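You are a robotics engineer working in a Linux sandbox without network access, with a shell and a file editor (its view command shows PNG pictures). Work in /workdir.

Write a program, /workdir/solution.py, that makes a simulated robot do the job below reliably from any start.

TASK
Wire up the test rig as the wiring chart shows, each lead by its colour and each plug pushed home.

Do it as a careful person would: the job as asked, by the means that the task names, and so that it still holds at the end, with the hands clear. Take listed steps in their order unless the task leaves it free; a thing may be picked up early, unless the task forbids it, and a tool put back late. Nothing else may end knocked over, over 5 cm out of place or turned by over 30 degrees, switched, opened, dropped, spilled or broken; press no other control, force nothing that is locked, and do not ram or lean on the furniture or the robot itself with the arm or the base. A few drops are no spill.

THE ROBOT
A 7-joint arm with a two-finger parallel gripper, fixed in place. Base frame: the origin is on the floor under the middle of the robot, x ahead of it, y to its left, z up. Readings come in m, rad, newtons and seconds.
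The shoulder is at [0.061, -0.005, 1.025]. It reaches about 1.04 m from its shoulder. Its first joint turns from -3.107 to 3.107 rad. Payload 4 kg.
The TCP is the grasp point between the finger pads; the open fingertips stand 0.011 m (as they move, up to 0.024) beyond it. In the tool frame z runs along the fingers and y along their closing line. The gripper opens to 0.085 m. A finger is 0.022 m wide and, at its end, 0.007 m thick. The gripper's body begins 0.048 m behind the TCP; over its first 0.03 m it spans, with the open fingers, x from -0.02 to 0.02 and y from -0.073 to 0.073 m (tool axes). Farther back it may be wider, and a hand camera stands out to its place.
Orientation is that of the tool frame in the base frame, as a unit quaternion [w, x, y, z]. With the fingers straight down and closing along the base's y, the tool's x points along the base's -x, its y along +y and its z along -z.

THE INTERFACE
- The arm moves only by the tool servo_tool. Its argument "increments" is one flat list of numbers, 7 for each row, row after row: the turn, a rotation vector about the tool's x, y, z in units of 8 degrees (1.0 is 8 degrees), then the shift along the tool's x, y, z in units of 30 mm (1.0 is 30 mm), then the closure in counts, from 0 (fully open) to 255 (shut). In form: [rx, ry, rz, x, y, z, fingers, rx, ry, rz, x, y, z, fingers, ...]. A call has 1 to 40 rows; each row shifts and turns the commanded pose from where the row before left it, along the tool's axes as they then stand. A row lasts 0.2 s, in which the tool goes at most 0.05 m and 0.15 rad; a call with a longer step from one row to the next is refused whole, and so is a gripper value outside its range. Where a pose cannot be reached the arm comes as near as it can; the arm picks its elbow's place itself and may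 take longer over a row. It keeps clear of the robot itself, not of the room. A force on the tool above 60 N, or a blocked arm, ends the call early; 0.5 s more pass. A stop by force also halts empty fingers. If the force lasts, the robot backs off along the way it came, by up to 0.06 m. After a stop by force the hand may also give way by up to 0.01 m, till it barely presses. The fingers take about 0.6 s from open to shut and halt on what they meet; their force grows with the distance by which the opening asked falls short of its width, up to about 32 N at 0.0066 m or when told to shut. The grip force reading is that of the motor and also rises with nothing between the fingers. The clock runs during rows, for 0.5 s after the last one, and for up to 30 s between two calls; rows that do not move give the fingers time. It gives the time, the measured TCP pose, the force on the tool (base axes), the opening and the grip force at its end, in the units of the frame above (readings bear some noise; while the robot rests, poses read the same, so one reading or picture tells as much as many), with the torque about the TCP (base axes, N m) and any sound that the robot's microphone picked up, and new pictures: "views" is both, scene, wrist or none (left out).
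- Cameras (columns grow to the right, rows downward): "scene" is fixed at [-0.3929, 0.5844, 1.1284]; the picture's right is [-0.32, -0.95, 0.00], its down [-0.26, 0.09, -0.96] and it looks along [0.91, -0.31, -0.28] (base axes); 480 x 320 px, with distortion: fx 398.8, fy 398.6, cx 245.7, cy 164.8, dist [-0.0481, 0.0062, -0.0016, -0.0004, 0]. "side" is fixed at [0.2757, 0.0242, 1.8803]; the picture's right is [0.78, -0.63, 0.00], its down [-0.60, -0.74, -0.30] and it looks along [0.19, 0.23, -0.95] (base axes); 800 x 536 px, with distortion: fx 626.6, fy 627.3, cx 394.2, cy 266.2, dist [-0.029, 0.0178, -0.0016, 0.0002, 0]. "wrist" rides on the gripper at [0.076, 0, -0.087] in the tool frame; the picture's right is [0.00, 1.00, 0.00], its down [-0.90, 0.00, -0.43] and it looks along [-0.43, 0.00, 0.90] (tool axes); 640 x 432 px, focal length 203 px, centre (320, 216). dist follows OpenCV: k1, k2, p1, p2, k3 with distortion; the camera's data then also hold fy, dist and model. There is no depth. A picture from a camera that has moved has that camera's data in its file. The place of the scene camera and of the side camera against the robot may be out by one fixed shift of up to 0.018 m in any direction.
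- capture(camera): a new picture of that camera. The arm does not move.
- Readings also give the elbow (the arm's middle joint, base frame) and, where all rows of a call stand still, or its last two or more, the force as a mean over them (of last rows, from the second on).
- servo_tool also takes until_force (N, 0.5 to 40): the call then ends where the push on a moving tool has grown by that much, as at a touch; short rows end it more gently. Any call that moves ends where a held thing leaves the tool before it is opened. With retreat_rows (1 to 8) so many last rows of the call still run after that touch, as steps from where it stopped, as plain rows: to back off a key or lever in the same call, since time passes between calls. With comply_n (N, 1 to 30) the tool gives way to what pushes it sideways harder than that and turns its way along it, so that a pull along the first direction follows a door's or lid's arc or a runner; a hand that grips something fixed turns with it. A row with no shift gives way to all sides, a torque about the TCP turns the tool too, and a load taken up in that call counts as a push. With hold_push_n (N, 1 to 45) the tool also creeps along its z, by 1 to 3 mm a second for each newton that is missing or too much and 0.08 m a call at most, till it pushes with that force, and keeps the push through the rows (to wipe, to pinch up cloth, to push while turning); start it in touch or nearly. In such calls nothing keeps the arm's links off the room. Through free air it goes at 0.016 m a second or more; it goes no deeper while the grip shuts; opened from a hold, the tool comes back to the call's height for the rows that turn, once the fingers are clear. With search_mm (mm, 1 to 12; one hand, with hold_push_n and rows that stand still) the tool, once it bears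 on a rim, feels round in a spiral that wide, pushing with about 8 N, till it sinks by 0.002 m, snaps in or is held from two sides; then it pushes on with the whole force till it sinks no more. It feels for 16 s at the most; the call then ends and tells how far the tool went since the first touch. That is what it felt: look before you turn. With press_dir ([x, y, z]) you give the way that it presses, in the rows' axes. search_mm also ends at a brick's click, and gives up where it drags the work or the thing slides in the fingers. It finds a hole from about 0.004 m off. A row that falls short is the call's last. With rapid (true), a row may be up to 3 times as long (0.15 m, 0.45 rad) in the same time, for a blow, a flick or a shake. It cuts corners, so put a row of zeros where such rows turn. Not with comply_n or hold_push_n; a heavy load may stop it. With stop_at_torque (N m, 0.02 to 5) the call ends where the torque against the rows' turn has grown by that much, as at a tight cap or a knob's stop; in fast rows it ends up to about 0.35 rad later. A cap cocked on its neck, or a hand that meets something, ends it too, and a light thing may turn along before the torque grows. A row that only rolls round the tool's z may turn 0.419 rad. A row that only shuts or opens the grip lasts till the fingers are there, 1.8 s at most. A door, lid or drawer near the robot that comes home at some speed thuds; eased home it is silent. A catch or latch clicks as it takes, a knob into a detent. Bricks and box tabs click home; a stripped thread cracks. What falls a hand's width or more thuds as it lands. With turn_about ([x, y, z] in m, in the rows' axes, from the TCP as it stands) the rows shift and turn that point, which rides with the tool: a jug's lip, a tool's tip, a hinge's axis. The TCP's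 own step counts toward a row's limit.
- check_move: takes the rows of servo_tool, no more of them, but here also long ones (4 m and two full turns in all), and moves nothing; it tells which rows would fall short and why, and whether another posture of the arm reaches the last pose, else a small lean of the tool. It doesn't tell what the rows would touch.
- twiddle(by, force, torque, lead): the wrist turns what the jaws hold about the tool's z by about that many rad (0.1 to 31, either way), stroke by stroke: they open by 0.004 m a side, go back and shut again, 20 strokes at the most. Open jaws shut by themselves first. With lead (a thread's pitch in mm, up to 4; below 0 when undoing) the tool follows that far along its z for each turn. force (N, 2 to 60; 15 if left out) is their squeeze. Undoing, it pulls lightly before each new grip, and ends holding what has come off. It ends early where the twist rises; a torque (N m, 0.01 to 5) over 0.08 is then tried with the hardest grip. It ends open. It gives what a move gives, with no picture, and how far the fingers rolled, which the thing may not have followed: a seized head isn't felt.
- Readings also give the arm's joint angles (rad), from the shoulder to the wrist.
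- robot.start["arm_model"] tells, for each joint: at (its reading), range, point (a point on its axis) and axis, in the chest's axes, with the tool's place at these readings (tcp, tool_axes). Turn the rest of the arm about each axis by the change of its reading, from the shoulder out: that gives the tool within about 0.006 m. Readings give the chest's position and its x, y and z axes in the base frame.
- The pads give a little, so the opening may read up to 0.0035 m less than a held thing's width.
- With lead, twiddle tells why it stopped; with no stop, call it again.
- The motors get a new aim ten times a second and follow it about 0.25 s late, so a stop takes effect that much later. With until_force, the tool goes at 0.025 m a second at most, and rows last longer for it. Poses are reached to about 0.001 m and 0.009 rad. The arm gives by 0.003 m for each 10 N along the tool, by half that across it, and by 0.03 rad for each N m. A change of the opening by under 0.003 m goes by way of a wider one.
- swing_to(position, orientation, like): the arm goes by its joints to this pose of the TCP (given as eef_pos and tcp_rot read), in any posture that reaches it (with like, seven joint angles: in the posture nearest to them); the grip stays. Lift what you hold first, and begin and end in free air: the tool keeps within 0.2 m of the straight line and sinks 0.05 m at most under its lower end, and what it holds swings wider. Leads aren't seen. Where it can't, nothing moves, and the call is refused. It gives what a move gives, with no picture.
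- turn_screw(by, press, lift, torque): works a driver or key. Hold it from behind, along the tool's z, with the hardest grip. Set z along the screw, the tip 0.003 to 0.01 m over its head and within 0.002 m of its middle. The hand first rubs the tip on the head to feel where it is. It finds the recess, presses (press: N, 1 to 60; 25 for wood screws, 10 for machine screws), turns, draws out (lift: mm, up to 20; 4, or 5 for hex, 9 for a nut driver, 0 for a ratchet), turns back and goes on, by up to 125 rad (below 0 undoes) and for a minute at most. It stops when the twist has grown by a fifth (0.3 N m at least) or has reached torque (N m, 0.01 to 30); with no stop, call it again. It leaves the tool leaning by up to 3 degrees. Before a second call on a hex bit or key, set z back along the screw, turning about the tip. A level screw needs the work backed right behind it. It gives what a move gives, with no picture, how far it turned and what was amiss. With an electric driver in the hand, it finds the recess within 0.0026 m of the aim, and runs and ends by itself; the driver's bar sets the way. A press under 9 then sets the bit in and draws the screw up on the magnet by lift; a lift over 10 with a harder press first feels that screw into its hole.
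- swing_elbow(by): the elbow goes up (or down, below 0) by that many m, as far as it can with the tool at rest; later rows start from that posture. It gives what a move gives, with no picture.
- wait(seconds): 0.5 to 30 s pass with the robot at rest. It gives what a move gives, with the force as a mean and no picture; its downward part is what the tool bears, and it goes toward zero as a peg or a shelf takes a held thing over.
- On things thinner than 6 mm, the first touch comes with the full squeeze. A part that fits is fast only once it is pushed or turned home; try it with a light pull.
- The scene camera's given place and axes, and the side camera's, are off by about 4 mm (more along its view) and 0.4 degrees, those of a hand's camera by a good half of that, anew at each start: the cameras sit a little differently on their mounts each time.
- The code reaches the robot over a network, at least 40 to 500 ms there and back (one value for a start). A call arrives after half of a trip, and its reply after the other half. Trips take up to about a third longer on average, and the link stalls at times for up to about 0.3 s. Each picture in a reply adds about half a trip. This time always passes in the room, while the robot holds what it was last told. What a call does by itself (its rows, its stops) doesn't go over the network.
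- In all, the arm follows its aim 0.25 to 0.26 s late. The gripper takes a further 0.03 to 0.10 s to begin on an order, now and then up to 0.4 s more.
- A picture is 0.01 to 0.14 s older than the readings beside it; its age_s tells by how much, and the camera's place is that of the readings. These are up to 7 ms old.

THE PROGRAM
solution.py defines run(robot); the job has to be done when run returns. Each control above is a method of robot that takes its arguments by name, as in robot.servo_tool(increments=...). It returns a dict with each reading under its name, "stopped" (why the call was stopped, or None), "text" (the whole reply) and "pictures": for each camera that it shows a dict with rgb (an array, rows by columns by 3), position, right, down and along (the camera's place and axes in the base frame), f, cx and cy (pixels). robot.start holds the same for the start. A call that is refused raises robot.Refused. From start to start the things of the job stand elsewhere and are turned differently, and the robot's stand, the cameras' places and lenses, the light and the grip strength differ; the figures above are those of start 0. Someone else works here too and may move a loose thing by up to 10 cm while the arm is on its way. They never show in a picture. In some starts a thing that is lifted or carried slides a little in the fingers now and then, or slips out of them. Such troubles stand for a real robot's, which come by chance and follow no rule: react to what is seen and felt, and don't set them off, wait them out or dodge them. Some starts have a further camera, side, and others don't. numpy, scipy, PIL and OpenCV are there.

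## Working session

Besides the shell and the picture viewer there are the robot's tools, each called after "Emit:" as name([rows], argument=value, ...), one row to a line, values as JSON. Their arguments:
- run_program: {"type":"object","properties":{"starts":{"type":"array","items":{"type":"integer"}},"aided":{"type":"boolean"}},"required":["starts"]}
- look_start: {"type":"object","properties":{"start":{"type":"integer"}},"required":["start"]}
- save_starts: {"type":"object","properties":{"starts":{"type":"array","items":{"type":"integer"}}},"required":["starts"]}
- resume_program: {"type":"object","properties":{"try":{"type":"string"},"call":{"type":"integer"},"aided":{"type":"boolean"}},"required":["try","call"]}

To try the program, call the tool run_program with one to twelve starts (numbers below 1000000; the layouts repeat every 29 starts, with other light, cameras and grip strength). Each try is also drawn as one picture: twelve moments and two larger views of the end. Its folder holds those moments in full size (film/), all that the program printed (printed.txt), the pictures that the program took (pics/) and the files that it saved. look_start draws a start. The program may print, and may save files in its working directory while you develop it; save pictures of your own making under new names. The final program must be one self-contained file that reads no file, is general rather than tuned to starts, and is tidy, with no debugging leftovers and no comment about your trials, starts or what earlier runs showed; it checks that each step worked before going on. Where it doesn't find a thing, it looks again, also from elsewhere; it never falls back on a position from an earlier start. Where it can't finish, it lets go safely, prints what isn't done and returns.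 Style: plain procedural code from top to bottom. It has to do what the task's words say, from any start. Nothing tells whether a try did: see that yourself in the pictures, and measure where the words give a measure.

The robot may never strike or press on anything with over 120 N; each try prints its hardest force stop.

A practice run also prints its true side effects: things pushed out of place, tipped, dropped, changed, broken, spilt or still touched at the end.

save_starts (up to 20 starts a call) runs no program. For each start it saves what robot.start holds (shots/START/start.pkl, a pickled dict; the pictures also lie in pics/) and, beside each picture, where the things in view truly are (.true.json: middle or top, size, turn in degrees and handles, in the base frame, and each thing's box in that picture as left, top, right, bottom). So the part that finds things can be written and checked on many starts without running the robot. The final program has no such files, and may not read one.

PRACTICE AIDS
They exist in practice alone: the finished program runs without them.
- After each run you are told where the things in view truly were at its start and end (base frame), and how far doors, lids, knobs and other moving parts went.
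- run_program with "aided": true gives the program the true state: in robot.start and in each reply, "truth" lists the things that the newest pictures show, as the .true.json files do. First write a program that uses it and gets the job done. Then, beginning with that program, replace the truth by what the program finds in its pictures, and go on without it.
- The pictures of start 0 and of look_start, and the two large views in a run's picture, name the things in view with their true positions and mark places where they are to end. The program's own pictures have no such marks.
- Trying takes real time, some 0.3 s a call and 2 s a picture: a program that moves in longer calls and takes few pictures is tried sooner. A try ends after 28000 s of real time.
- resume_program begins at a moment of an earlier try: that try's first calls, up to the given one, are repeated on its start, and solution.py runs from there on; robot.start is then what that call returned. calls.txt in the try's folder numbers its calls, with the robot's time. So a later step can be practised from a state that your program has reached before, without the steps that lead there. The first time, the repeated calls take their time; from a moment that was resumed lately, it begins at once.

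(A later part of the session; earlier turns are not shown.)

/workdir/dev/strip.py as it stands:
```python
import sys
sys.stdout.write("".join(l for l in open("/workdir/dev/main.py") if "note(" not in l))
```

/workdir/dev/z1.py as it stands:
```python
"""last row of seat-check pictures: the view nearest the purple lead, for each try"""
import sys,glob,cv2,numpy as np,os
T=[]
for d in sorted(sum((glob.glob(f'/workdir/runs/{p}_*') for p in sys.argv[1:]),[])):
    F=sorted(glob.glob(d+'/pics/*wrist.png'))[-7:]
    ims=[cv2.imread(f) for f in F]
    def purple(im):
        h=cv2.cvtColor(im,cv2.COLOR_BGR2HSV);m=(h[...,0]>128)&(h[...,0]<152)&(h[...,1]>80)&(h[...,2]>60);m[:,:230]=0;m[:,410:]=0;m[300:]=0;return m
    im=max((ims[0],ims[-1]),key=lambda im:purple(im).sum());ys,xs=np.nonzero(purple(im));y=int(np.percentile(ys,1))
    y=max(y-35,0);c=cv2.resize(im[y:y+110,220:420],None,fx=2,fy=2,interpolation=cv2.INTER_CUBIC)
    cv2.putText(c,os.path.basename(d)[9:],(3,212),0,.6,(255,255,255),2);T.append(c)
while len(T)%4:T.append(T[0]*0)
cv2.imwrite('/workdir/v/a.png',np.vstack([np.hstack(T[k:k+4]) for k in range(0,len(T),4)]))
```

View /workdir/v/a.png

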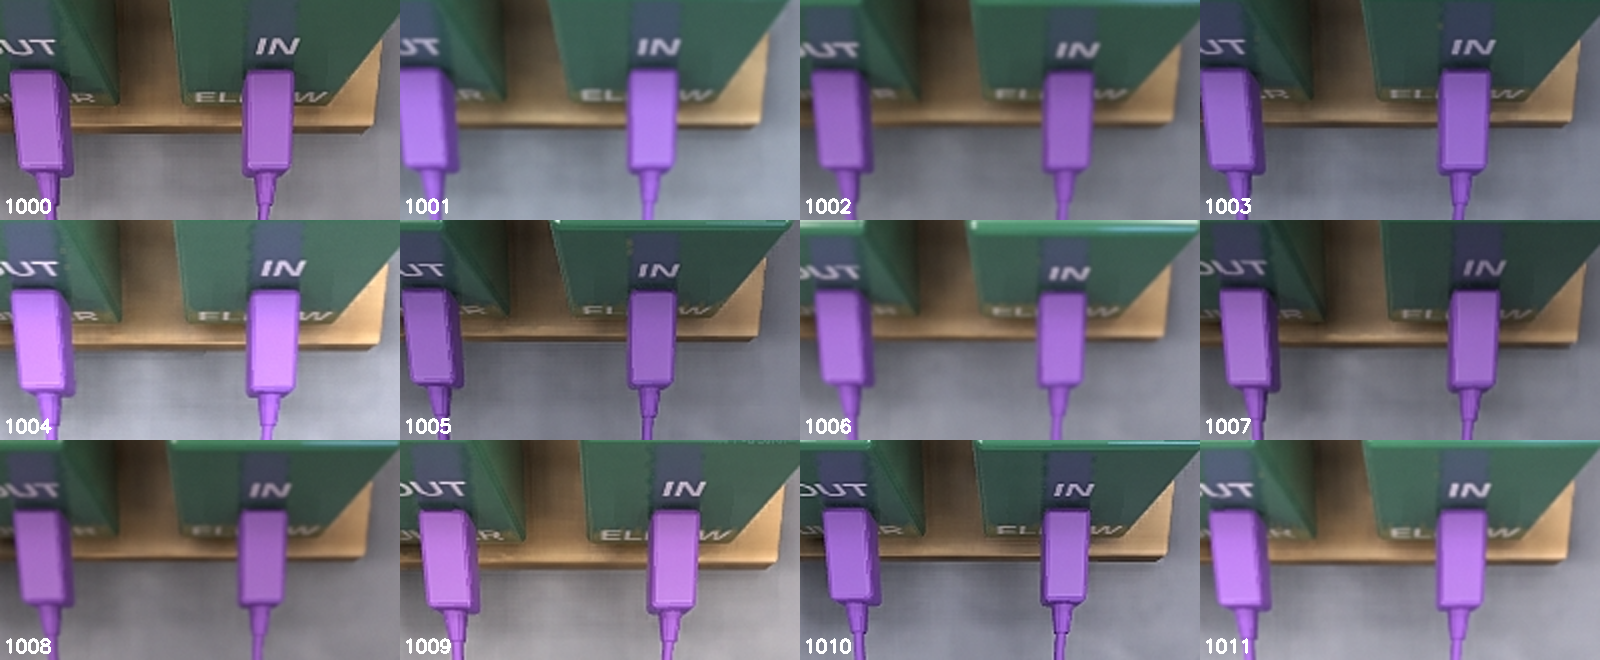

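Emit:
run_program(starts=[1012,1013,1014,1015,1016,1017,1018,1019,1020,1021,1022,1023])

```text
start 1012: the program ran to its end; ended at 1107 s after 392 calls; force stops 0; side effects: none; picture: runs/024_start1012/film.png
truly, at the start (base frame, m): red lead middle [0.332, -0.01, 0.743]; red plug middle [0.384, 0.14, 0.747], turned -19.0 degrees; red plug middle [0.28, -0.16, 0.747], turned 161.0 degrees; orange lead middle [0.469, 0.026, 0.743]; orange plug middle [0.451, 0.184, 0.747], turned 7.0 degrees; orange plug middle [0.487, -0.131, 0.747], turned -173.0 degrees; black lead middle [0.3, 0.04, 0.743]; black plug middle [0.275, 0.197, 0.746], turned 9.0 degrees; black plug middle [0.326, -0.116, 0.747], turned -170.0 degrees; yellow lead middle [0.372, -0.464, 0.743]; yellow plug middle [0.354, -0.304, 0.747], turned 6.0 degrees; yellow plug middle [0.39, -0.623, 0.747], turned -174.0 degrees; blue lead middle [0.432, -0.325, 0.744]; blue plug middle [0.381, -0.174, 0.747], turned 19.0 degrees; blue plug middle [0.5, -0.466, 0.747], turned -147.0 degrees; purple lead middle [0.445, -0.458, 0.743]
truly, at the end (base frame, m): red lead middle [0.453, 0.102, 0.774]; red plug middle [0.539, 0.135, 0.783], turned -90.0 degrees; red plug middle [0.539, 0.053, 0.783], turned -90.0 degrees; orange lead middle [0.462, -0.063, 0.775]; orange plug middle [0.539, 0.011, 0.783], turned -90.0 degrees; orange plug middle [0.54, -0.152, 0.783], turned -90.0 degrees; black lead middle [0.456, -0.122, 0.775]; black plug middle [0.539, -0.07, 0.783], turned -90.0 degrees; black plug middle [0.539, -0.194, 0.782], turned -90.0 degrees; yellow lead middle [0.456, -0.303, 0.772]; yellow plug middle [0.541, -0.236, 0.782], turned -90.0 degrees; yellow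 plug middle [0.541, -0.352, 0.783], turned -90.0 degrees; blue lead middle [0.459, -0.359, 0.774]; blue plug middle [0.541, -0.278, 0.783], turned -90.0 degrees; blue plug middle [0.541, -0.425, 0.782], turned -90.0 degrees; purple lead middle [0.453, -0.513, 0.771]
the orange plug is in CONTROLLER POWER
the orange plug is in STOP OUT
the black plug is in CONTROLLER USB
the black plug is in CAMERA USB
the red plug is in BATTERY OUT
the red plug is in STOP IN
the purple plug is in ELBOW IN
the purple plug is in SHOULDER OUT
the yellow plug is in CONTROLLER NET
the yellow plug is in LASER NET
the blue plug is in SHOULDER IN
the blue plug is in CONTROLLER BUS
All twelve plugs are home.

start 1013: the program ran to its end; ended at 818 s after 324 calls; force stops 0; side effects: none; picture: runs/024_start1013/film.png
truly, at the start (base frame, m): red lead middle [0.258, 0.19, 0.743]; red plug middle [0.143, 0.299, 0.747], turned 46.0 degrees; red plug middle [0.376, 0.084, 0.747], turned -132.0 degrees; orange lead middle [0.349, 0.372, 0.743]; orange plug middle [0.205, 0.439, 0.747], turned 65.0 degrees; orange plug middle [0.492, 0.304, 0.747], turned -115.0 degrees; black lead middle [0.175, 0.337, 0.743]; black plug middle [0.084, 0.467, 0.746], turned 35.0 degrees; black plug middle [0.275, 0.213, 0.746], turned -138.0 degrees; yellow lead middle [0.597, 0.025, 0.743]; yellow plug middle [0.484, 0.139, 0.747], turned 45.0 degrees; yellow plug middle [0.71, -0.089, 0.747], turned -135.0 degrees; blue lead middle [0.575, -0.038, 0.743]; blue plug middle [0.473, 0.086, 0.747], turned 39.0 degrees; blue plug middle [0.676, -0.162, 0.747], turned -141.0 degrees; purple lead middle [0.462, 0.06, 0.743]
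truly, at the end (base frame, m): red lead middle [0.248, 0.463, 0.773]; red plug middle [0.286, 0.548, 0.782], turned -45.0 degrees; red plug middle [0.344, 0.489, 0.783], turned -45.0 degrees; orange lead middle [0.371, 0.352, 0.775]; orange plug middle [0.374, 0.46, 0.783], turned -45.0 degrees; orange plug middle [0.489, 0.345, 0.783], turned -45.0 degrees; black lead middle [0.409, 0.307, 0.775]; black plug middle [0.431, 0.403, 0.783], turned -45.0 degrees; black plug middle [0.518, 0.315, 0.783], turned -45.0 degrees; yellow lead middle [0.538, 0.179, 0.769]; yellow plug middle [0.55, 0.286, 0.782], turned -45.0 degrees; yellow plug middle [0.632, 0.204, 0.783], turned -45.0 degrees; blue lead middle [0.579, 0.141, 0.774]; blue plug middle [0.579, 0.257, 0.782], turned -45.0 degrees; blue plug middle [0.683, 0.153, 0.783], turned -45.0 degrees; purple lead middle [0.684, 0.028, 0.772]
the orange plug is in STOP OUT
the orange plug is in CONTROLLER POWER
the yellow plug is in CONTROLLER NET
the yellow plug is in LASER NET
the blue plug is in CONTROLLER BUS
the blue plug is in SHOULDER IN
the black plug is in CONTROLLER USB
the black plug is in CAMERA USB
the purple plug is in ELBOW IN
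the purple plug is in SHOULDER OUT
the red plug is in BATTERY OUT
the red plug is in STOP IN
All twelve plugs are home.

start 1014: the program ran to its end; ended at 946 s after 340 calls; force stops 0; side effects: none; picture: runs/024_start1014/film.png
truly, at the start (base frame, m): red lead middle [0.195, 0.559, 0.743]; red plug middle [0.119, 0.698, 0.747], turned 29.0 degrees; red plug middle [0.27, 0.419, 0.747], turned -151.0 degrees; orange lead middle [0.306, 0.482, 0.743]; orange plug middle [0.205, 0.604, 0.747], turned 40.0 degrees; orange plug middle [0.408, 0.36, 0.747], turned -140.0 degrees; black lead middle [0.198, 0.367, 0.743]; black plug middle [0.069, 0.459, 0.746], turned 54.0 degrees; black plug middle [0.327, 0.275, 0.746], turned -126.0 degrees; yellow lead middle [0.433, 0.158, 0.743]; yellow plug middle [0.295, 0.24, 0.747], turned 59.0 degrees; yellow plug middle [0.57, 0.075, 0.747], turned -121.0 degrees; blue lead middle [0.519, 0.174, 0.743]; blue plug middle [0.401, 0.283, 0.747], turned 47.0 degrees; blue plug middle [0.636, 0.065, 0.747], turned -133.0 degrees; purple lead middle [0.574, 0.276, 0.743]
truly, at the end (base frame, m): red lead middle [0.213, 0.569, 0.773]; red plug middle [0.251, 0.654, 0.783], turned -45.0 degrees; red plug middle [0.309, 0.596, 0.783], turned -45.0 degrees; orange lead middle [0.336, 0.458, 0.774]; orange plug middle [0.338, 0.566, 0.782], turned -45.0 degrees; orange plug middle [0.454, 0.451, 0.783], turned -45.0 degrees; black lead middle [0.374, 0.413, 0.775]; black plug middle [0.395, 0.509, 0.783], turned -45.0 degrees; black plug middle [0.483, 0.421, 0.783], turned -45.0 degrees; yellow lead middle [0.502, 0.285, 0.772]; yellow plug middle [0.514, 0.393, 0.782], turned -45.0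 degrees; yellow plug middle [0.596, 0.31, 0.782], turned -45.0 degrees; blue lead middle [0.543, 0.248, 0.772]; blue plug middle [0.544, 0.363, 0.782], turned -45.0 degrees; blue plug middle [0.648, 0.259, 0.782], turned -45.0 degrees; purple lead middle [0.648, 0.135, 0.772]
the purple plug is in ELBOW IN
the purple plug is in SHOULDER OUT
the blue plug is in SHOULDER IN
the blue plug is in CONTROLLER BUS
the yellow plug is in LASER NET
the yellow plug is in CONTROLLER NET
the orange plug is in CONTROLLER POWER
the orange plug is in STOP OUT
the red plug is in BATTERY OUT
the red plug is in STOP IN
the black plug is in CONTROLLER USB
the black plug is in CAMERA USB
All twelve plugs are home.

start 1015: the program ran to its end; ended at 973 s after 362 calls; force stops 0; side effects: none; picture: runs/024_start1015/film.png
truly, at the start (base frame, m): red lead middle [0.488, 0.351, 0.743]; red plug middle [0.365, 0.452, 0.747], turned 51.0 degrees; red plug middle [0.606, 0.245, 0.747], turned -132.0 degrees; orange lead middle [0.364, 0.512, 0.744]; orange plug middle [0.299, 0.656, 0.747], turned 20.0 degrees; orange plug middle [0.43, 0.368, 0.747], turned -160.0 degrees; black lead middle [0.304, 0.314, 0.743]; black plug middle [0.186, 0.421, 0.746], turned 48.0 degrees; black plug middle [0.421, 0.208, 0.746], turned -132.0 degrees; yellow lead middle [0.7, 0.006, 0.743]; yellow plug middle [0.588, 0.121, 0.747], turned 44.0 degrees; yellow plug middle [0.811, -0.109, 0.747], turned -136.0 degrees; blue lead middle [0.59, -0.011, 0.743]; blue plug middle [0.454, 0.075, 0.747], turned 58.0 degrees; blue plug middle [0.726, -0.097, 0.747], turned -122.0 degrees; purple lead middle [0.652, 0.107, 0.743]
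truly, at the end (base frame, m): red lead middle [0.32, 0.462, 0.771]; red plug middle [0.357, 0.548, 0.782], turned -45.0 degrees; red plug middle [0.415, 0.49, 0.783], turned -45.0 degrees; orange lead middle [0.444, 0.358, 0.766]; orange plug middle [0.444, 0.46, 0.782], turned -45.0 degrees; orange plug middle [0.56, 0.345, 0.783], turned -45.0 degrees; black lead middle [0.48, 0.307, 0.775]; black plug middle [0.502, 0.402, 0.783], turned -45.0 degrees; black plug middle [0.589, 0.315, 0.782], turned -45.0 degrees; yellow lead middle [0.607, 0.179, 0.772]; yellow plug middle [0.62, 0.287, 0.783], turned -45.0 degrees; yellow plug middle [0.703, 0.205, 0.782], turned -45.0 degrees; blue lead middle [0.649, 0.141, 0.774]; blue plug middle [0.65, 0.257, 0.783], turned -45.0 degrees; blue plug middle [0.754, 0.153, 0.782], turned -45.0 degrees; purple lead middle [0.754, 0.028, 0.771]
the red plug is in BATTERY OUT
the red plug is in STOP IN
the orange plug is in STOP OUT
the orange plug is in CONTROLLER POWER
the black plug is in CONTROLLER USB
the black plug is in CAMERA USB
the purple plug is in ELBOW IN
the purple plug is in SHOULDER OUT
the yellow plug is in LASER NET
the yellow plug is in CONTROLLER NET
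the blue plug is in SHOULDER IN
the blue plug is in CONTROLLER BUS
All twelve plugs are home.

start 1016: the program ran to its end; ended at 1118 s after 378 calls; force stops 0; side effects: none; picture: runs/024_start1016/film.png
truly, at the start (base frame, m): red lead middle [0.478, 0.197, 0.743]; red plug middle [0.477, 0.356, 0.747], turned 0.0 degrees; red plug middle [0.478, 0.038, 0.747], turned -180.0 degrees; orange lead middle [0.514, 0.011, 0.743]; orange plug middle [0.507, 0.169, 0.747], turned 2.0 degrees; orange plug middle [0.521, -0.148, 0.747], turned -178.0 degrees; black lead middle [0.271, 0.109, 0.743]; black plug middle [0.267, 0.267, 0.746], turned 2.0 degrees; black plug middle [0.275, -0.049, 0.746], turned -178.0 degrees; yellow lead middle [0.493, -0.217, 0.743]; yellow plug middle [0.467, -0.058, 0.747], turned 9.0 degrees; yellow plug middle [0.519, -0.375, 0.747], turned -171.0 degrees; blue lead middle [0.308, -0.349, 0.743]; blue plug middle [0.34, -0.192, 0.747], turned -11.0 degrees; blue plug middle [0.276, -0.506, 0.747], turned 169.0 degrees; purple lead middle [0.467, -0.338, 0.743]
truly, at the end (base frame, m): red lead middle [0.453, 0.204, 0.774]; red plug middle [0.539, 0.235, 0.783], turned -90.0 degrees; red plug middle [0.539, 0.153, 0.783], turned -90.0 degrees; orange lead middle [0.463, 0.037, 0.771]; orange plug middle [0.539, 0.111, 0.783], turned -90.0 degrees; orange plug middle [0.54, -0.052, 0.783], turned -90.0 degrees; black lead middle [0.456, -0.022, 0.774]; black plug middle [0.539, 0.03, 0.783], turned -90.0 degrees; black plug middle [0.539, -0.094, 0.783], turned -90.0 degrees; yellow lead middle [0.456, -0.203, 0.771]; yellow plug middle [0.541, -0.136, 0.782], turned -90.0 degrees; yellow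 plug middle [0.541, -0.252, 0.783], turned -90.0 degrees; blue lead middle [0.459, -0.259, 0.775]; blue plug middle [0.541, -0.178, 0.782], turned -90.0 degrees; blue plug middle [0.541, -0.325, 0.783], turned -90.0 degrees; purple lead middle [0.453, -0.413, 0.772]
the red plug is in STOP IN
the red plug is in BATTERY OUT
the yellow plug is in CONTROLLER NET
the yellow plug is in LASER NET
the orange plug is in STOP OUT
the orange plug is in CONTROLLER POWER
the purple plug is in ELBOW IN
the purple plug is in SHOULDER OUT
the blue plug is in CONTROLLER BUS
the blue plug is in SHOULDER IN
the black plug is in CONTROLLER USB
the black plug is in CAMERA USB
All twelve plugs are home.

start 1017: the program ran to its end; ended at 787 s after 316 calls; force stops 0; side effects: none; picture: runs/024_start1017/film.png
truly, at the start (base frame, m): red lead middle [0.23, 0.351, 0.743]; red plug middle [0.093, 0.432, 0.747], turned 62.0 degrees; red plug middle [0.356, 0.257, 0.747], turned -131.0 degrees; orange lead middle [0.286, 0.468, 0.743]; orange plug middle [0.18, 0.587, 0.747], turned 42.0 degrees; orange plug middle [0.391, 0.35, 0.747], turned -138.0 degrees; black lead middle [0.311, 0.343, 0.743]; black plug middle [0.192, 0.448, 0.746], turned 48.0 degrees; black plug middle [0.429, 0.237, 0.746], turned -133.0 degrees; yellow lead middle [0.589, 0.252, 0.743]; yellow plug middle [0.474, 0.364, 0.747], turned 46.0 degrees; yellow plug middle [0.703, 0.139, 0.747], turned -134.0 degrees; blue lead middle [0.51, 0.1, 0.743]; blue plug middle [0.38, 0.193, 0.747], turned 55.0 degrees; blue plug middle [0.641, 0.007, 0.747], turned -125.0 degrees; purple lead middle [0.636, 0.155, 0.743]
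truly, at the end (base frame, m): red lead middle [0.248, 0.534, 0.773]; red plug middle [0.286, 0.618, 0.783], turned -45.0 degrees; red plug middle [0.344, 0.56, 0.783], turned -45.0 degrees; orange lead middle [0.371, 0.423, 0.775]; orange plug middle [0.374, 0.531, 0.783], turned -45.0 degrees; orange plug middle [0.489, 0.415, 0.783], turned -45.0 degrees; black lead middle [0.409, 0.377, 0.776]; black plug middle [0.431, 0.473, 0.783], turned -45.0 degrees; black plug middle [0.519, 0.385, 0.783], turned -45.0 degrees; yellow lead middle [0.537, 0.249, 0.771]; yellow plug middle [0.55, 0.357, 0.782], turned -45.0 degrees; yellow plug middle [0.632, 0.275, 0.783], turned -45.0 degrees; blue lead middle [0.578, 0.211, 0.775]; blue plug middle [0.579, 0.327, 0.783], turned -45.0 degrees; blue plug middle [0.683, 0.224, 0.783], turned -45.0 degrees; purple lead middle [0.684, 0.099, 0.771]
the yellow plug is in CONTROLLER NET
the yellow plug is in LASER NET
the orange plug is in CONTROLLER POWER
the orange plug is in STOP OUT
the purple plug is in ELBOW IN
the purple plug is in SHOULDER OUT
the black plug is in CONTROLLER USB
the black plug is in CAMERA USB
the blue plug is in SHOULDER IN
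the blue plug is in CONTROLLER BUS
the red plug is in BATTERY OUT
the red plug is in STOP IN
All twelve plugs are home.

start 1018: the program ran to its end; ended at 1149 s after 444 calls; force stops 0; side effects: none; picture: runs/024_start1018/film.png
truly, at the start (base frame, m): red lead middle [0.385, 0.069, 0.743]; red plug middle [0.407, 0.226, 0.747], turned -8.0 degrees; red plug middle [0.363, -0.088, 0.747], turned 172.0 degrees; orange lead middle [0.489, 0.158, 0.743]; orange plug middle [0.529, 0.311, 0.747], turned -15.0 degrees; orange plug middle [0.449, 0.004, 0.747], turned 165.0 degrees; black lead middle [0.338, 0.206, 0.743]; black plug middle [0.343, 0.365, 0.746], turned -2.0 degrees; black plug middle [0.332, 0.048, 0.746], turned 178.0 degrees; yellow lead middle [0.387, -0.328, 0.743]; yellow plug middle [0.366, -0.169, 0.747], turned 8.0 degrees; yellow plug middle [0.408, -0.487, 0.747], turned -172.0 degrees; blue lead middle [0.284, -0.264, 0.743]; blue plug middle [0.28, -0.104, 0.747], turned 2.0 degrees; blue plug middle [0.289, -0.425, 0.747], turned -178.0 degrees; purple lead middle [0.478, -0.279, 0.743]
truly, at the end (base frame, m): red lead middle [0.453, 0.202, 0.773]; red plug middle [0.539, 0.235, 0.783], turned -90.0 degrees; red plug middle [0.539, 0.153, 0.783], turned -90.0 degrees; orange lead middle [0.462, 0.037, 0.775]; orange plug middle [0.539, 0.111, 0.783], turned -90.0 degrees; orange plug middle [0.539, -0.052, 0.783], turned -90.0 degrees; black lead middle [0.456, -0.022, 0.775]; black plug middle [0.539, 0.03, 0.783], turned -90.0 degrees; black plug middle [0.539, -0.094, 0.782], turned -90.0 degrees; yellow lead middle [0.456, -0.203, 0.772]; yellow plug middle [0.541, -0.136, 0.783], turned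 -90.0 degrees; yellow plug middle [0.541, -0.252, 0.782], turned -90.0 degrees; blue lead middle [0.459, -0.259, 0.774]; blue plug middle [0.541, -0.178, 0.783], turned -90.0 degrees; blue plug middle [0.541, -0.325, 0.782], turned -90.0 degrees; purple lead middle [0.453, -0.411, 0.771]
the orange plug is in CONTROLLER POWER
the orange plug is in STOP OUT
the red plug is in BATTERY OUT
the red plug is in STOP IN
the black plug is in CONTROLLER USB
the black plug is in CAMERA USB
the purple plug is in ELBOW IN
the purple plug is in SHOULDER OUT
the yellow plug is in LASER NET
the yellow plug is in CONTROLLER NET
the blue plug is in SHOULDER IN
the blue plug is in CONTROLLER BUS
All twelve plugs are home.

start 1019: the program ran to its end; ended at 976 s after 349 calls; force stops 0; side effects: none; picture: runs/024_start1019/film.png
truly, at the start (base frame, m): red lead middle [0.405, 0.36, 0.743]; red plug middle [0.262, 0.429, 0.747], turned 64.0 degrees; red plug middle [0.548, 0.291, 0.747], turned -116.0 degrees; orange lead middle [0.354, 0.432, 0.743]; orange plug middle [0.221, 0.517, 0.747], turned 51.0 degrees; orange plug middle [0.497, 0.364, 0.747], turned -113.0 degrees; black lead middle [0.246, 0.423, 0.743]; black plug middle [0.184, 0.569, 0.746], turned 22.0 degrees; black plug middle [0.307, 0.277, 0.746], turned -157.0 degrees; yellow lead middle [0.612, 0.051, 0.743]; yellow plug middle [0.492, 0.158, 0.747], turned 49.0 degrees; yellow plug middle [0.733, -0.055, 0.747], turned -132.0 degrees; blue lead middle [0.507, 0.105, 0.743]; blue plug middle [0.415, 0.237, 0.747], turned 37.0 degrees; blue plug middle [0.607, -0.02, 0.747], turned -143.0 degrees; purple lead middle [0.578, 0.163, 0.743]
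truly, at the end (base frame, m): red lead middle [0.284, 0.498, 0.772]; red plug middle [0.321, 0.583, 0.782], turned -45.0 degrees; red plug middle [0.379, 0.525, 0.783], turned -45.0 degrees; orange lead middle [0.407, 0.388, 0.772]; orange plug middle [0.409, 0.496, 0.782], turned -46.0 degrees; orange plug middle [0.524, 0.38, 0.782], turned -45.0 degrees; black lead middle [0.444, 0.343, 0.772]; black plug middle [0.466, 0.438, 0.782], turned -45.0 degrees; black plug middle [0.554, 0.35, 0.782], turned -46.0 degrees; yellow lead middle [0.572, 0.214, 0.772]; yellow plug middle [0.585, 0.322, 0.782], turned -45.0 degrees; yellow plug middle [0.667, 0.24, 0.782], turned -45.0 degrees; blue lead middle [0.613, 0.177, 0.771]; blue plug middle [0.615, 0.292, 0.782], turned -45.0 degrees; blue plug middle [0.719, 0.188, 0.782], turned -45.0 degrees; purple lead middle [0.719, 0.063, 0.771]
the purple plug is in ELBOW IN
the purple plug is in SHOULDER OUT
the blue plug is in CONTROLLER BUS
the blue plug is in SHOULDER IN
the orange plug is in CONTROLLER POWER
the orange plug is in STOP OUT
the black plug is in CONTROLLER USB
trouble with the black lead: the lead slipped out of the fingers
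the black plug is in CAMERA USB
the yellow plug is in CONTROLLER NET
the yellow plug is in LASER NET
the red plug is in BATTERY OUT
the red plug is in STOP IN
All twelve plugs are home.

start 1020: the program ran to its end; ended at 951 s after 382 calls; force stops 0; side effects: none; picture: runs/024_start1020/film.png
truly, at the start (base frame, m): red lead middle [0.304, 0.434, 0.743]; red plug middle [0.186, 0.539, 0.747], turned 48.0 degrees; red plug middle [0.422, 0.328, 0.747], turned -132.0 degrees; orange lead middle [0.225, 0.584, 0.743]; orange plug middle [0.111, 0.695, 0.747], turned 46.0 degrees; orange plug middle [0.339, 0.474, 0.747], turned -134.0 degrees; black lead middle [0.158, 0.369, 0.743]; black plug middle [0.018, 0.443, 0.746], turned 62.0 degrees; black plug middle [0.298, 0.295, 0.746], turned -118.0 degrees; yellow lead middle [0.468, 0.133, 0.744]; yellow plug middle [0.369, 0.259, 0.747], turned 39.0 degrees; yellow plug middle [0.568, 0.008, 0.747], turned -140.0 degrees; blue lead middle [0.531, 0.051, 0.743]; blue plug middle [0.462, 0.195, 0.747], turned 25.0 degrees; blue plug middle [0.6, -0.094, 0.747], turned -155.0 degrees; purple lead middle [0.589, 0.144, 0.743]
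truly, at the end (base frame, m): red lead middle [0.177, 0.533, 0.773]; red plug middle [0.215, 0.618, 0.783], turned -45.0 degrees; red plug middle [0.273, 0.56, 0.783], turned -45.0 degrees; orange lead middle [0.3, 0.423, 0.775]; orange plug middle [0.303, 0.531, 0.783], turned -45.0 degrees; orange plug middle [0.418, 0.415, 0.783], turned -45.0 degrees; black lead middle [0.338, 0.377, 0.775]; black plug middle [0.36, 0.473, 0.783], turned -45.0 degrees; black plug middle [0.448, 0.385, 0.782], turned -45.0 degrees; yellow lead middle [0.466, 0.249, 0.774]; yellow plug middle [0.479, 0.357, 0.783], turned -45.0 degrees; yellow plug middle [0.561, 0.275, 0.783], turned -45.0 degrees; blue lead middle [0.508, 0.212, 0.773]; blue plug middle [0.509, 0.327, 0.782], turned -45.0 degrees; blue plug middle [0.613, 0.223, 0.783], turned -45.0 degrees; purple lead middle [0.612, 0.099, 0.772]
the purple plug is in ELBOW IN
the purple plug is in SHOULDER OUT
the orange plug is in CONTROLLER POWER
the orange plug is in STOP OUT
the red plug is in BATTERY OUT
the red plug is in STOP IN
the black plug is in CONTROLLER USB
the black plug is in CAMERA USB
the blue plug is in CONTROLLER BUS
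the blue plug is in SHOULDER IN
the yellow plug is in CONTROLLER NET
the yellow plug is in LASER NET
All twelve plugs are home.

start 1021: the program ran to its end; ended at 893 s after 346 calls; force stops 0; side effects: none; picture: runs/024_start1021/film.png
truly, at the start (base frame, m): red lead middle [0.381, 0.184, 0.743]; red plug middle [0.399, 0.342, 0.747], turned -7.0 degrees; red plug middle [0.363, 0.027, 0.747], turned 173.0 degrees; orange lead middle [0.516, 0.253, 0.743]; orange plug middle [0.564, 0.404, 0.747], turned -17.0 degrees; orange plug middle [0.468, 0.101, 0.747], turned 163.0 degrees; black lead middle [0.306, 0.09, 0.743]; black plug middle [0.344, 0.244, 0.746], turned -14.0 degrees; black plug middle [0.269, -0.064, 0.746], turned 166.0 degrees; yellow lead middle [0.393, -0.262, 0.743]; yellow plug middle [0.382, -0.101, 0.747], turned 2.0 degrees; yellow plug middle [0.408, -0.423, 0.747], turned -176.0 degrees; blue lead middle [0.363, -0.377, 0.746]; blue plug middle [0.415, -0.224, 0.747], turned -14.0 degrees; blue plug middle [0.337, -0.534, 0.747], turned 167.0 degrees; purple lead middle [0.35, -0.229, 0.743]
truly, at the end (base frame, m): red lead middle [0.453, 0.252, 0.773]; red plug middle [0.539, 0.285, 0.783], turned -90.0 degrees; red plug middle [0.539, 0.203, 0.783], turned -90.0 degrees; orange lead middle [0.461, 0.087, 0.774]; orange plug middle [0.539, 0.161, 0.783], turned -90.0 degrees; orange plug middle [0.539, -0.002, 0.783], turned -91.0 degrees; black lead middle [0.456, 0.028, 0.775]; black plug middle [0.539, 0.08, 0.783], turned -91.0 degrees; black plug middle [0.539, -0.044, 0.783], turned -90.0 degrees; yellow lead middle [0.456, -0.153, 0.773]; yellow plug middle [0.541, -0.086, 0.782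], turned -90.0 degrees; yellow plug middle [0.541, -0.202, 0.783], turned -90.0 degrees; blue lead middle [0.457, -0.203, 0.776]; blue plug middle [0.541, -0.128, 0.783], turned -90.0 degrees; blue plug middle [0.541, -0.275, 0.782], turned -91.0 degrees; purple lead middle [0.453, -0.363, 0.772]
the orange plug is in CONTROLLER POWER
the orange plug is in STOP OUT
the red plug is in BATTERY OUT
the red plug is in STOP IN
the black plug is in CAMERA USB
the black plug is in CONTROLLER USB
the yellow plug is in CONTROLLER NET
the yellow plug is in LASER NET
the purple plug is in ELBOW IN
the purple plug is in SHOULDER OUT
the blue plug is in SHOULDER IN
the blue plug is in CONTROLLER BUS
All twelve plugs are home.

start 1022: the program ran to its end; ended at 874 s after 331 calls; force stops 0; side effects: none; picture: runs/024_start1022/film.png
truly, at the start (base frame, m): red lead middle [0.3, 0.421, 0.743]; red plug middle [0.185, 0.531, 0.747], turned 46.0 degrees; red plug middle [0.414, 0.31, 0.747], turned -134.0 degrees; orange lead middle [0.321, 0.55, 0.743]; orange plug middle [0.208, 0.661, 0.747], turned 46.0 degrees; orange plug middle [0.435, 0.44, 0.747], turned -134.0 degrees; black lead middle [0.223, 0.456, 0.743]; black plug middle [0.109, 0.565, 0.746], turned 47.0 degrees; black plug middle [0.34, 0.348, 0.746], turned -132.0 degrees; yellow lead middle [0.623, 0.15, 0.743]; yellow plug middle [0.514, 0.268, 0.747], turned 43.0 degrees; yellow plug middle [0.732, 0.033, 0.747], turned -137.0 degrees; blue lead middle [0.529, 0.119, 0.743]; blue plug middle [0.41, 0.227, 0.747], turned 48.0 degrees; blue plug middle [0.647, 0.011, 0.747], turned -132.0 degrees; purple lead middle [0.612, 0.24, 0.743]
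truly, at the end (base frame, m): red lead middle [0.283, 0.569, 0.773]; red plug middle [0.321, 0.654, 0.783], turned -45.0 degrees; red plug middle [0.379, 0.596, 0.783], turned -45.0 degrees; orange lead middle [0.407, 0.458, 0.774]; orange plug middle [0.409, 0.566, 0.783], turned -45.0 degrees; orange plug middle [0.524, 0.451, 0.783], turned -45.0 degrees; black lead middle [0.444, 0.413, 0.775]; black plug middle [0.466, 0.509, 0.783], turned -45.0 degrees; black plug middle [0.554, 0.421, 0.783], turned -45.0 degrees; yellow lead middle [0.572, 0.285, 0.772]; yellow plug middle [0.585, 0.392, 0.782], turned -45.0 degrees; yellow plug middle [0.667, 0.31, 0.783], turned -45.0 degrees; blue lead middle [0.614, 0.247, 0.775]; blue plug middle [0.615, 0.363, 0.783], turned -45.0 degrees; blue plug middle [0.719, 0.259, 0.782], turned -45.0 degrees; purple lead middle [0.719, 0.134, 0.771]
the orange plug is in CONTROLLER POWER
the orange plug is in STOP OUT
the red plug is in BATTERY OUT
the red plug is in STOP IN
the purple plug is in ELBOW IN
the purple plug is in SHOULDER OUT
the yellow plug is in CONTROLLER NET
the yellow plug is in LASER NET
the black plug is in CONTROLLER USB
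the black plug is in CAMERA USB
the blue plug is in SHOULDER IN
the blue plug is in CONTROLLER BUS
All twelve plugs are home.

start 1023: the program ran to its end; ended at 1066 s after 372 calls; force stops 0; side effects: none; picture: runs/024_start1023/film.png
truly, at the start (base frame, m): red lead middle [0.329, 0.29, 0.743]; red plug middle [0.228, 0.413, 0.747], turned 38.0 degrees; red plug middle [0.43, 0.168, 0.747], turned -141.0 degrees; orange lead middle [0.363, 0.389, 0.743]; orange plug middle [0.264, 0.512, 0.747], turned 39.0 degrees; orange plug middle [0.463, 0.265, 0.747], turned -141.0 degrees; black lead middle [0.208, 0.388, 0.743]; black plug middle [0.067, 0.46, 0.746], turned 63.0 degrees; black plug middle [0.35, 0.316, 0.746], turned -117.0 degrees; yellow lead middle [0.672, -0.023, 0.743]; yellow plug middle [0.555, 0.086, 0.747], turned 49.0 degrees; yellow plug middle [0.785, -0.137, 0.747], turned -136.0 degrees; blue lead middle [0.557, -0.054, 0.743]; blue plug middle [0.425, 0.037, 0.747], turned 56.0 degrees; blue plug middle [0.69, -0.145, 0.747], turned -124.0 degrees; purple lead middle [0.624, 0.111, 0.743]
truly, at the end (base frame, m): red lead middle [0.282, 0.429, 0.774]; red plug middle [0.321, 0.512, 0.783], turned -45.0 degrees; red plug middle [0.379, 0.454, 0.783], turned -45.0 degrees; orange lead middle [0.407, 0.316, 0.777]; orange plug middle [0.409, 0.424, 0.783], turned -45.0 degrees; orange plug middle [0.524, 0.309, 0.783], turned -45.0 degrees; black lead middle [0.444, 0.272, 0.773]; black plug middle [0.466, 0.367, 0.783], turned -45.0 degrees; black plug middle [0.554, 0.279, 0.783], turned -45.0 degrees; yellow lead middle [0.573, 0.143, 0.771]; yellow plug middle [0.585, 0.251, 0.782], turned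 -44.0 degrees; yellow plug middle [0.667, 0.169, 0.782], turned -45.0 degrees; blue lead middle [0.613, 0.106, 0.774]; blue plug middle [0.615, 0.222, 0.782], turned -45.0 degrees; blue plug middle [0.719, 0.118, 0.782], turned -45.0 degrees; purple lead middle [0.719, -0.007, 0.772]
the yellow plug is in CONTROLLER NET
the yellow plug is in LASER NET
the purple plug is in ELBOW IN
the purple plug is in SHOULDER OUT
the blue plug is in SHOULDER IN
the blue plug is in CONTROLLER BUS
the black plug is in CONTROLLER USB
the black plug is in CAMERA USB
the red plug is in STOP IN
the red plug is in BATTERY OUT
the orange plug is in STOP OUT
the orange plug is in CONTROLLER POWER
All twelve plugs are home.
```

```bash
cd /workdir; python3 dev/z1.py 024
```

```text
(no output)
```

View /workdir/v/a.png

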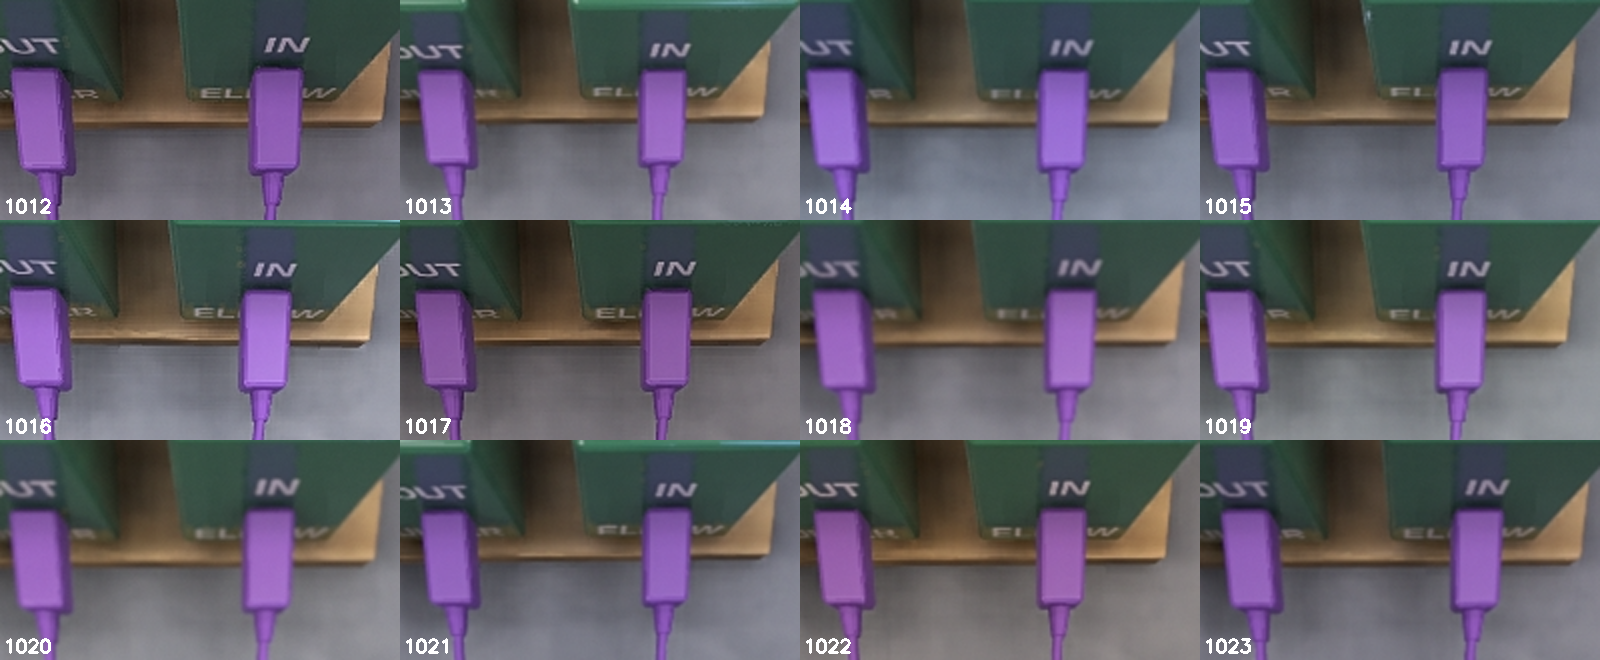

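Emit:
run_program(starts=[1024,1025,1026,1027,1028])

```text
start 1024: the program ran to its end; ended at 1085 s after 387 calls; force stops 0; side effects: none; picture: runs/025_start1024/film.png
truly, at the start (base frame, m): red lead middle [0.191, 0.486, 0.743]; red plug middle [0.051, 0.561, 0.747], turned 65.0 degrees; red plug middle [0.324, 0.399, 0.747], turned -125.0 degrees; orange lead middle [0.274, 0.478, 0.743]; orange plug middle [0.148, 0.575, 0.747], turned 52.0 degrees; orange plug middle [0.399, 0.38, 0.747], turned -128.0 degrees; black lead middle [0.131, 0.35, 0.743]; black plug middle [0.023, 0.465, 0.746], turned 43.0 degrees; black plug middle [0.24, 0.234, 0.746], turned -137.0 degrees; yellow lead middle [0.53, 0.145, 0.744]; yellow plug middle [0.472, 0.293, 0.747], turned 26.0 degrees; yellow plug middle [0.581, -0.007, 0.747], turned -160.0 degrees; blue lead middle [0.542, 0.05, 0.745]; blue plug middle [0.479, 0.198, 0.747], turned 19.0 degrees; blue plug middle [0.622, -0.088, 0.747], turned -147.0 degrees; purple lead middle [0.51, 0.143, 0.743]
truly, at the end (base frame, m): red lead middle [0.213, 0.498, 0.774]; red plug middle [0.251, 0.583, 0.783], turned -45.0 degrees; red plug middle [0.309, 0.525, 0.783], turned -44.0 degrees; orange lead middle [0.336, 0.387, 0.774]; orange plug middle [0.338, 0.495, 0.783], turned -45.0 degrees; orange plug middle [0.454, 0.38, 0.782], turned -45.0 degrees; black lead middle [0.373, 0.342, 0.775]; black plug middle [0.395, 0.438, 0.783], turned -45.0 degrees; black plug middle [0.483, 0.35, 0.783], turned -45.0 degrees; yellow lead middle [0.501, 0.214, 0.774]; yellow plug middle [0.514, 0.322, 0.782], turned -45.0 degrees; yellow plug middle [0.596, 0.24, 0.783], turned -45.0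 degrees; blue lead middle [0.543, 0.177, 0.773]; blue plug middle [0.544, 0.292, 0.783], turned -45.0 degrees; blue plug middle [0.648, 0.188, 0.782], turned -45.0 degrees; purple lead middle [0.648, 0.064, 0.772]
the orange plug is in CONTROLLER POWER
the orange plug is in STOP OUT
the red plug is in BATTERY OUT
the red plug is in STOP IN
the black plug is in CONTROLLER USB
the black plug is in CAMERA USB
the purple plug is in ELBOW IN
the purple plug is in SHOULDER OUT
the blue plug is in SHOULDER IN
the blue plug is in CONTROLLER BUS
the yellow plug is in CONTROLLER NET
the yellow plug is in LASER NET
All twelve plugs are home.

start 1025: the program ran to its end; ended at 942 s after 357 calls; force stops 0; side effects: none; picture: runs/025_start1025/film.png
truly, at the start (base frame, m): red lead middle [0.26, 0.438, 0.743]; red plug middle [0.152, 0.555, 0.747], turned 43.0 degrees; red plug middle [0.367, 0.322, 0.747], turned -137.0 degrees; orange lead middle [0.376, 0.444, 0.743]; orange plug middle [0.24, 0.526, 0.747], turned 59.0 degrees; orange plug middle [0.512, 0.361, 0.747], turned -121.0 degrees; black lead middle [0.211, 0.367, 0.743]; black plug middle [0.077, 0.453, 0.746], turned 57.0 degrees; black plug middle [0.344, 0.281, 0.746], turned -123.0 degrees; yellow lead middle [0.537, 0.261, 0.743]; yellow plug middle [0.401, 0.347, 0.747], turned 58.0 degrees; yellow plug middle [0.673, 0.176, 0.747], turned -122.0 degrees; blue lead middle [0.531, 0.123, 0.743]; blue plug middle [0.405, 0.223, 0.747], turned 52.0 degrees; blue plug middle [0.657, 0.023, 0.747], turned -128.0 degrees; purple lead middle [0.6, 0.171, 0.743]
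truly, at the end (base frame, m): red lead middle [0.212, 0.57, 0.773]; red plug middle [0.251, 0.654, 0.783], turned -45.0 degrees; red plug middle [0.309, 0.596, 0.783], turned -44.0 degrees; orange lead middle [0.337, 0.458, 0.774]; orange plug middle [0.338, 0.566, 0.783], turned -45.0 degrees; orange plug middle [0.454, 0.451, 0.783], turned -45.0 degrees; black lead middle [0.373, 0.413, 0.774]; black plug middle [0.395, 0.509, 0.782], turned -45.0 degrees; black plug middle [0.483, 0.421, 0.783], turned -45.0 degrees; yellow lead middle [0.502, 0.284, 0.771]; yellow plug middle [0.514, 0.393, 0.782], turned -45.0 degrees; yellow plug middle [0.597, 0.31, 0.782], turned -44.0 degrees; blue lead middle [0.543, 0.247, 0.774]; blue plug middle [0.544, 0.363, 0.782], turned -45.0 degrees; blue plug middle [0.648, 0.259, 0.783], turned -44.0 degrees; purple lead middle [0.649, 0.134, 0.772]
the orange plug is in STOP OUT
the orange plug is in CONTROLLER POWER
the red plug is in STOP IN
the red plug is in BATTERY OUT
the yellow plug is in CONTROLLER NET
the yellow plug is in LASER NET
the blue plug is in CONTROLLER BUS
the blue plug is in SHOULDER IN
the purple plug is in ELBOW IN
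the purple plug is in SHOULDER OUT
the black plug is in CONTROLLER USB
the black plug is in CAMERA USB
All twelve plugs are home.

start 1026: the program ran to its end; ended at 881 s after 357 calls; force stops 0; side effects: none; picture: runs/025_start1026/film.png
truly, at the start (base frame, m): red lead middle [0.31, 0.529, 0.743]; red plug middle [0.185, 0.628, 0.747], turned 52.0 degrees; red plug middle [0.434, 0.431, 0.747], turned -128.0 degrees; orange lead middle [0.356, 0.402, 0.743]; orange plug middle [0.244, 0.514, 0.747], turned 45.0 degrees; orange plug middle [0.469, 0.29, 0.747], turned -135.0 degrees; black lead middle [0.213, 0.379, 0.743]; black plug middle [0.13, 0.514, 0.746], turned 32.0 degrees; black plug middle [0.296, 0.244, 0.746], turned -148.0 degrees; yellow lead middle [0.52, 0.131, 0.743]; yellow plug middle [0.406, 0.244, 0.747], turned 45.0 degrees; yellow plug middle [0.634, 0.019, 0.747], turned -135.0 degrees; blue lead middle [0.471, 0.066, 0.743]; blue plug middle [0.346, 0.167, 0.747], turned 51.0 degrees; blue plug middle [0.595, -0.035, 0.747], turned -129.0 degrees; purple lead middle [0.702, 0.11, 0.743]
truly, at the end (base frame, m): red lead middle [0.284, 0.499, 0.771]; red plug middle [0.321, 0.583, 0.782], turned -46.0 degrees; red plug middle [0.379, 0.525, 0.782], turned -45.0 degrees; orange lead middle [0.407, 0.387, 0.775]; orange plug middle [0.409, 0.495, 0.783], turned -45.0 degrees; orange plug middle [0.524, 0.38, 0.783], turned -45.0 degrees; black lead middle [0.444, 0.342, 0.775]; black plug middle [0.466, 0.438, 0.783], turned -45.0 degrees; black plug middle [0.554, 0.35, 0.783], turned -45.0 degrees; yellow lead middle [0.572, 0.214, 0.771]; yellow plug middle [0.585, 0.322, 0.782], turned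 -45.0 degrees; yellow plug middle [0.667, 0.24, 0.783], turned -45.0 degrees; blue lead middle [0.614, 0.176, 0.775]; blue plug middle [0.615, 0.292, 0.782], turned -45.0 degrees; blue plug middle [0.719, 0.188, 0.783], turned -45.0 degrees; purple lead middle [0.719, 0.064, 0.771]
the purple plug is in ELBOW IN
the purple plug is in SHOULDER OUT
the yellow plug is in CONTROLLER NET
the yellow plug is in LASER NET
the blue plug is in CONTROLLER BUS
the blue plug is in SHOULDER IN
the red plug is in BATTERY OUT
the red plug is in STOP IN
the orange plug is in STOP OUT
the orange plug is in CONTROLLER POWER
the black plug is in CONTROLLER USB
the black plug is in CAMERA USB
All twelve plugs are home.

start 1027: the program ran to its end; ended at 943 s after 367 calls; force stops 0; side effects: none; picture: runs/025_start1027/film.png
truly, at the start (base frame, m): red lead middle [0.266, 0.494, 0.743]; red plug middle [0.162, 0.615, 0.747], turned 41.0 degrees; red plug middle [0.369, 0.373, 0.747], turned -139.0 degrees; orange lead middle [0.461, 0.392, 0.743]; orange plug middle [0.341, 0.496, 0.747], turned 49.0 degrees; orange plug middle [0.582, 0.289, 0.747], turned -131.0 degrees; black lead middle [0.3, 0.222, 0.743]; black plug middle [0.185, 0.331, 0.746], turned 46.0 degrees; black plug middle [0.415, 0.112, 0.746], turned -134.0 degrees; yellow lead middle [0.623, 0.038, 0.743]; yellow plug middle [0.518, 0.159, 0.747], turned 41.0 degrees; yellow plug middle [0.728, -0.083, 0.747], turned -139.0 degrees; blue lead middle [0.565, 0.193, 0.743]; blue plug middle [0.427, 0.277, 0.747], turned 62.0 degrees; blue plug middle [0.709, 0.125, 0.747], turned -118.0 degrees; purple lead middle [0.68, 0.13, 0.743]
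truly, at the end (base frame, m): red lead middle [0.284, 0.498, 0.772]; red plug middle [0.321, 0.583, 0.782], turned -45.0 degrees; red plug middle [0.379, 0.525, 0.783], turned -45.0 degrees; orange lead middle [0.407, 0.387, 0.773]; orange plug middle [0.409, 0.495, 0.783], turned -45.0 degrees; orange plug middle [0.524, 0.38, 0.783], turned -45.0 degrees; black lead middle [0.444, 0.342, 0.774]; black plug middle [0.466, 0.438, 0.783], turned -46.0 degrees; black plug middle [0.554, 0.35, 0.783], turned -45.0 degrees; yellow lead middle [0.572, 0.214, 0.771]; yellow plug middle [0.585, 0.322, 0.782], turned -45.0 degrees; yellow plug middle [0.667, 0.24, 0.782], turned -45.0 degrees; blue lead middle [0.612, 0.177, 0.774]; blue plug middle [0.615, 0.292, 0.782], turned -45.0 degrees; blue plug middle [0.719, 0.188, 0.783], turned -45.0 degrees; purple lead middle [0.72, 0.063, 0.771]
the orange plug is in STOP OUT
the orange plug is in CONTROLLER POWER
the red plug is in BATTERY OUT
the red plug is in STOP IN
the purple plug is in ELBOW IN
the purple plug is in SHOULDER OUT
the yellow plug is in LASER NET
the yellow plug is in CONTROLLER NET
the blue plug is in CONTROLLER BUS
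the blue plug is in SHOULDER IN
the black plug is in CAMERA USB
the black plug is in CONTROLLER USB
All twelve plugs are home.

start 1028: the program ran to its end; ended at 923 s after 326 calls; force stops 0; side effects: none; picture: runs/025_start1028/film.png
truly, at the start (base frame, m): red lead middle [0.306, 0.001, 0.743]; red plug middle [0.343, 0.156, 0.747], turned -6.0 degrees; red plug middle [0.265, -0.154, 0.747], turned 171.0 degrees; orange lead middle [0.457, 0.073, 0.743]; orange plug middle [0.41, 0.225, 0.747], turned 17.0 degrees; orange plug middle [0.504, -0.079, 0.747], turned -163.0 degrees; black lead middle [0.309, 0.013, 0.744]; black plug middle [0.285, 0.168, 0.746], turned 7.0 degrees; black plug middle [0.326, -0.142, 0.746], turned -179.0 degrees; yellow lead middle [0.41, -0.347, 0.743]; yellow plug middle [0.41, -0.186, 0.747], turned 0.0 degrees; yellow plug middle [0.41, -0.507, 0.747], turned -180.0 degrees; blue lead middle [0.309, -0.391, 0.743]; blue plug middle [0.269, -0.235, 0.747], turned 14.0 degrees; blue plug middle [0.349, -0.546, 0.747], turned -166.0 degrees; purple lead middle [0.456, -0.383, 0.743]
truly, at the end (base frame, m): red lead middle [0.453, 0.152, 0.773]; red plug middle [0.539, 0.185, 0.783], turned -90.0 degrees; red plug middle [0.539, 0.103, 0.783], turned -90.0 degrees; orange lead middle [0.461, -0.013, 0.775]; orange plug middle [0.539, 0.061, 0.783], turned -90.0 degrees; orange plug middle [0.539, -0.102, 0.783], turned -91.0 degrees; black lead middle [0.456, -0.072, 0.775]; black plug middle [0.539, -0.02, 0.783], turned -90.0 degrees; black plug middle [0.539, -0.144, 0.783], turned -90.0 degrees; yellow lead middle [0.456, -0.253, 0.771]; yellow plug middle [0.541, -0.186, 0.783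], turned -90.0 degrees; yellow plug middle [0.541, -0.302, 0.782], turned -89.0 degrees; blue lead middle [0.459, -0.309, 0.774]; blue plug middle [0.541, -0.228, 0.783], turned -90.0 degrees; blue plug middle [0.541, -0.375, 0.782], turned -90.0 degrees; purple lead middle [0.453, -0.463, 0.771]
the orange plug is in CONTROLLER POWER
the orange plug is in STOP OUT
the black plug is in CAMERA USB
the black plug is in CONTROLLER USB
the red plug is in BATTERY OUT
the red plug is in STOP IN
the purple plug is in ELBOW IN
the purple plug is in SHOULDER OUT
the yellow plug is in LASER NET
the yellow plug is in CONTROLLER NET
the blue plug is in SHOULDER IN
the blue plug is in CONTROLLER BUS
All twelve plugs are home.
```

```bash
cd /workdir; python3 dev/z1.py 025; cp v/a.png v/p.png; python3 - <<'E'
import cv2,glob,numpy as np,os
T=[]
for d in sorted(glob.glob('/workdir/runs/02[345]_*')):
    im=cv2.imread(sorted(glob.glob(d+'/film/*'))[0])
    g=im.astype(int);m=((g.min(-1)>150)&(g.max(-1)-g.min(-1)<45)).astype('u1')
    c=cv2.resize(im[20:260,300:600],None,fx=.9,fy=.9,interpolation=cv2.INTER_AREA)
    cv2.putText(c,os.path.basename(d)[9:],(3,210),0,.5,(255,255,255),2);T.append(c)
while len(T)%6:T.append(T[0]*0)
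A=np.vstack([np.hstack(T[k:k+6]) for k in range(0,len(T),6)]);p=cv2.imread('/workdir/v/p.png')
p=np.pad(p,((0,0),(0,A.shape[1]-p.shape[1]),(0,0)))
cv2.imwrite('/workdir/v/a.png',np.vstack([A,p]))
E
python3 dev/strip.py | cmp - solution.py && echo same; cat runs/02[345]_*/printed.txt | grep -v "plug is in" | sort | uniq -c
```

```text
same
     29 All twelve plugs are home.
      1 trouble with the black lead: the lead slipped out of the fingers
      1 trouble with the yellow lead: the fingers did not close on the lead alone
```

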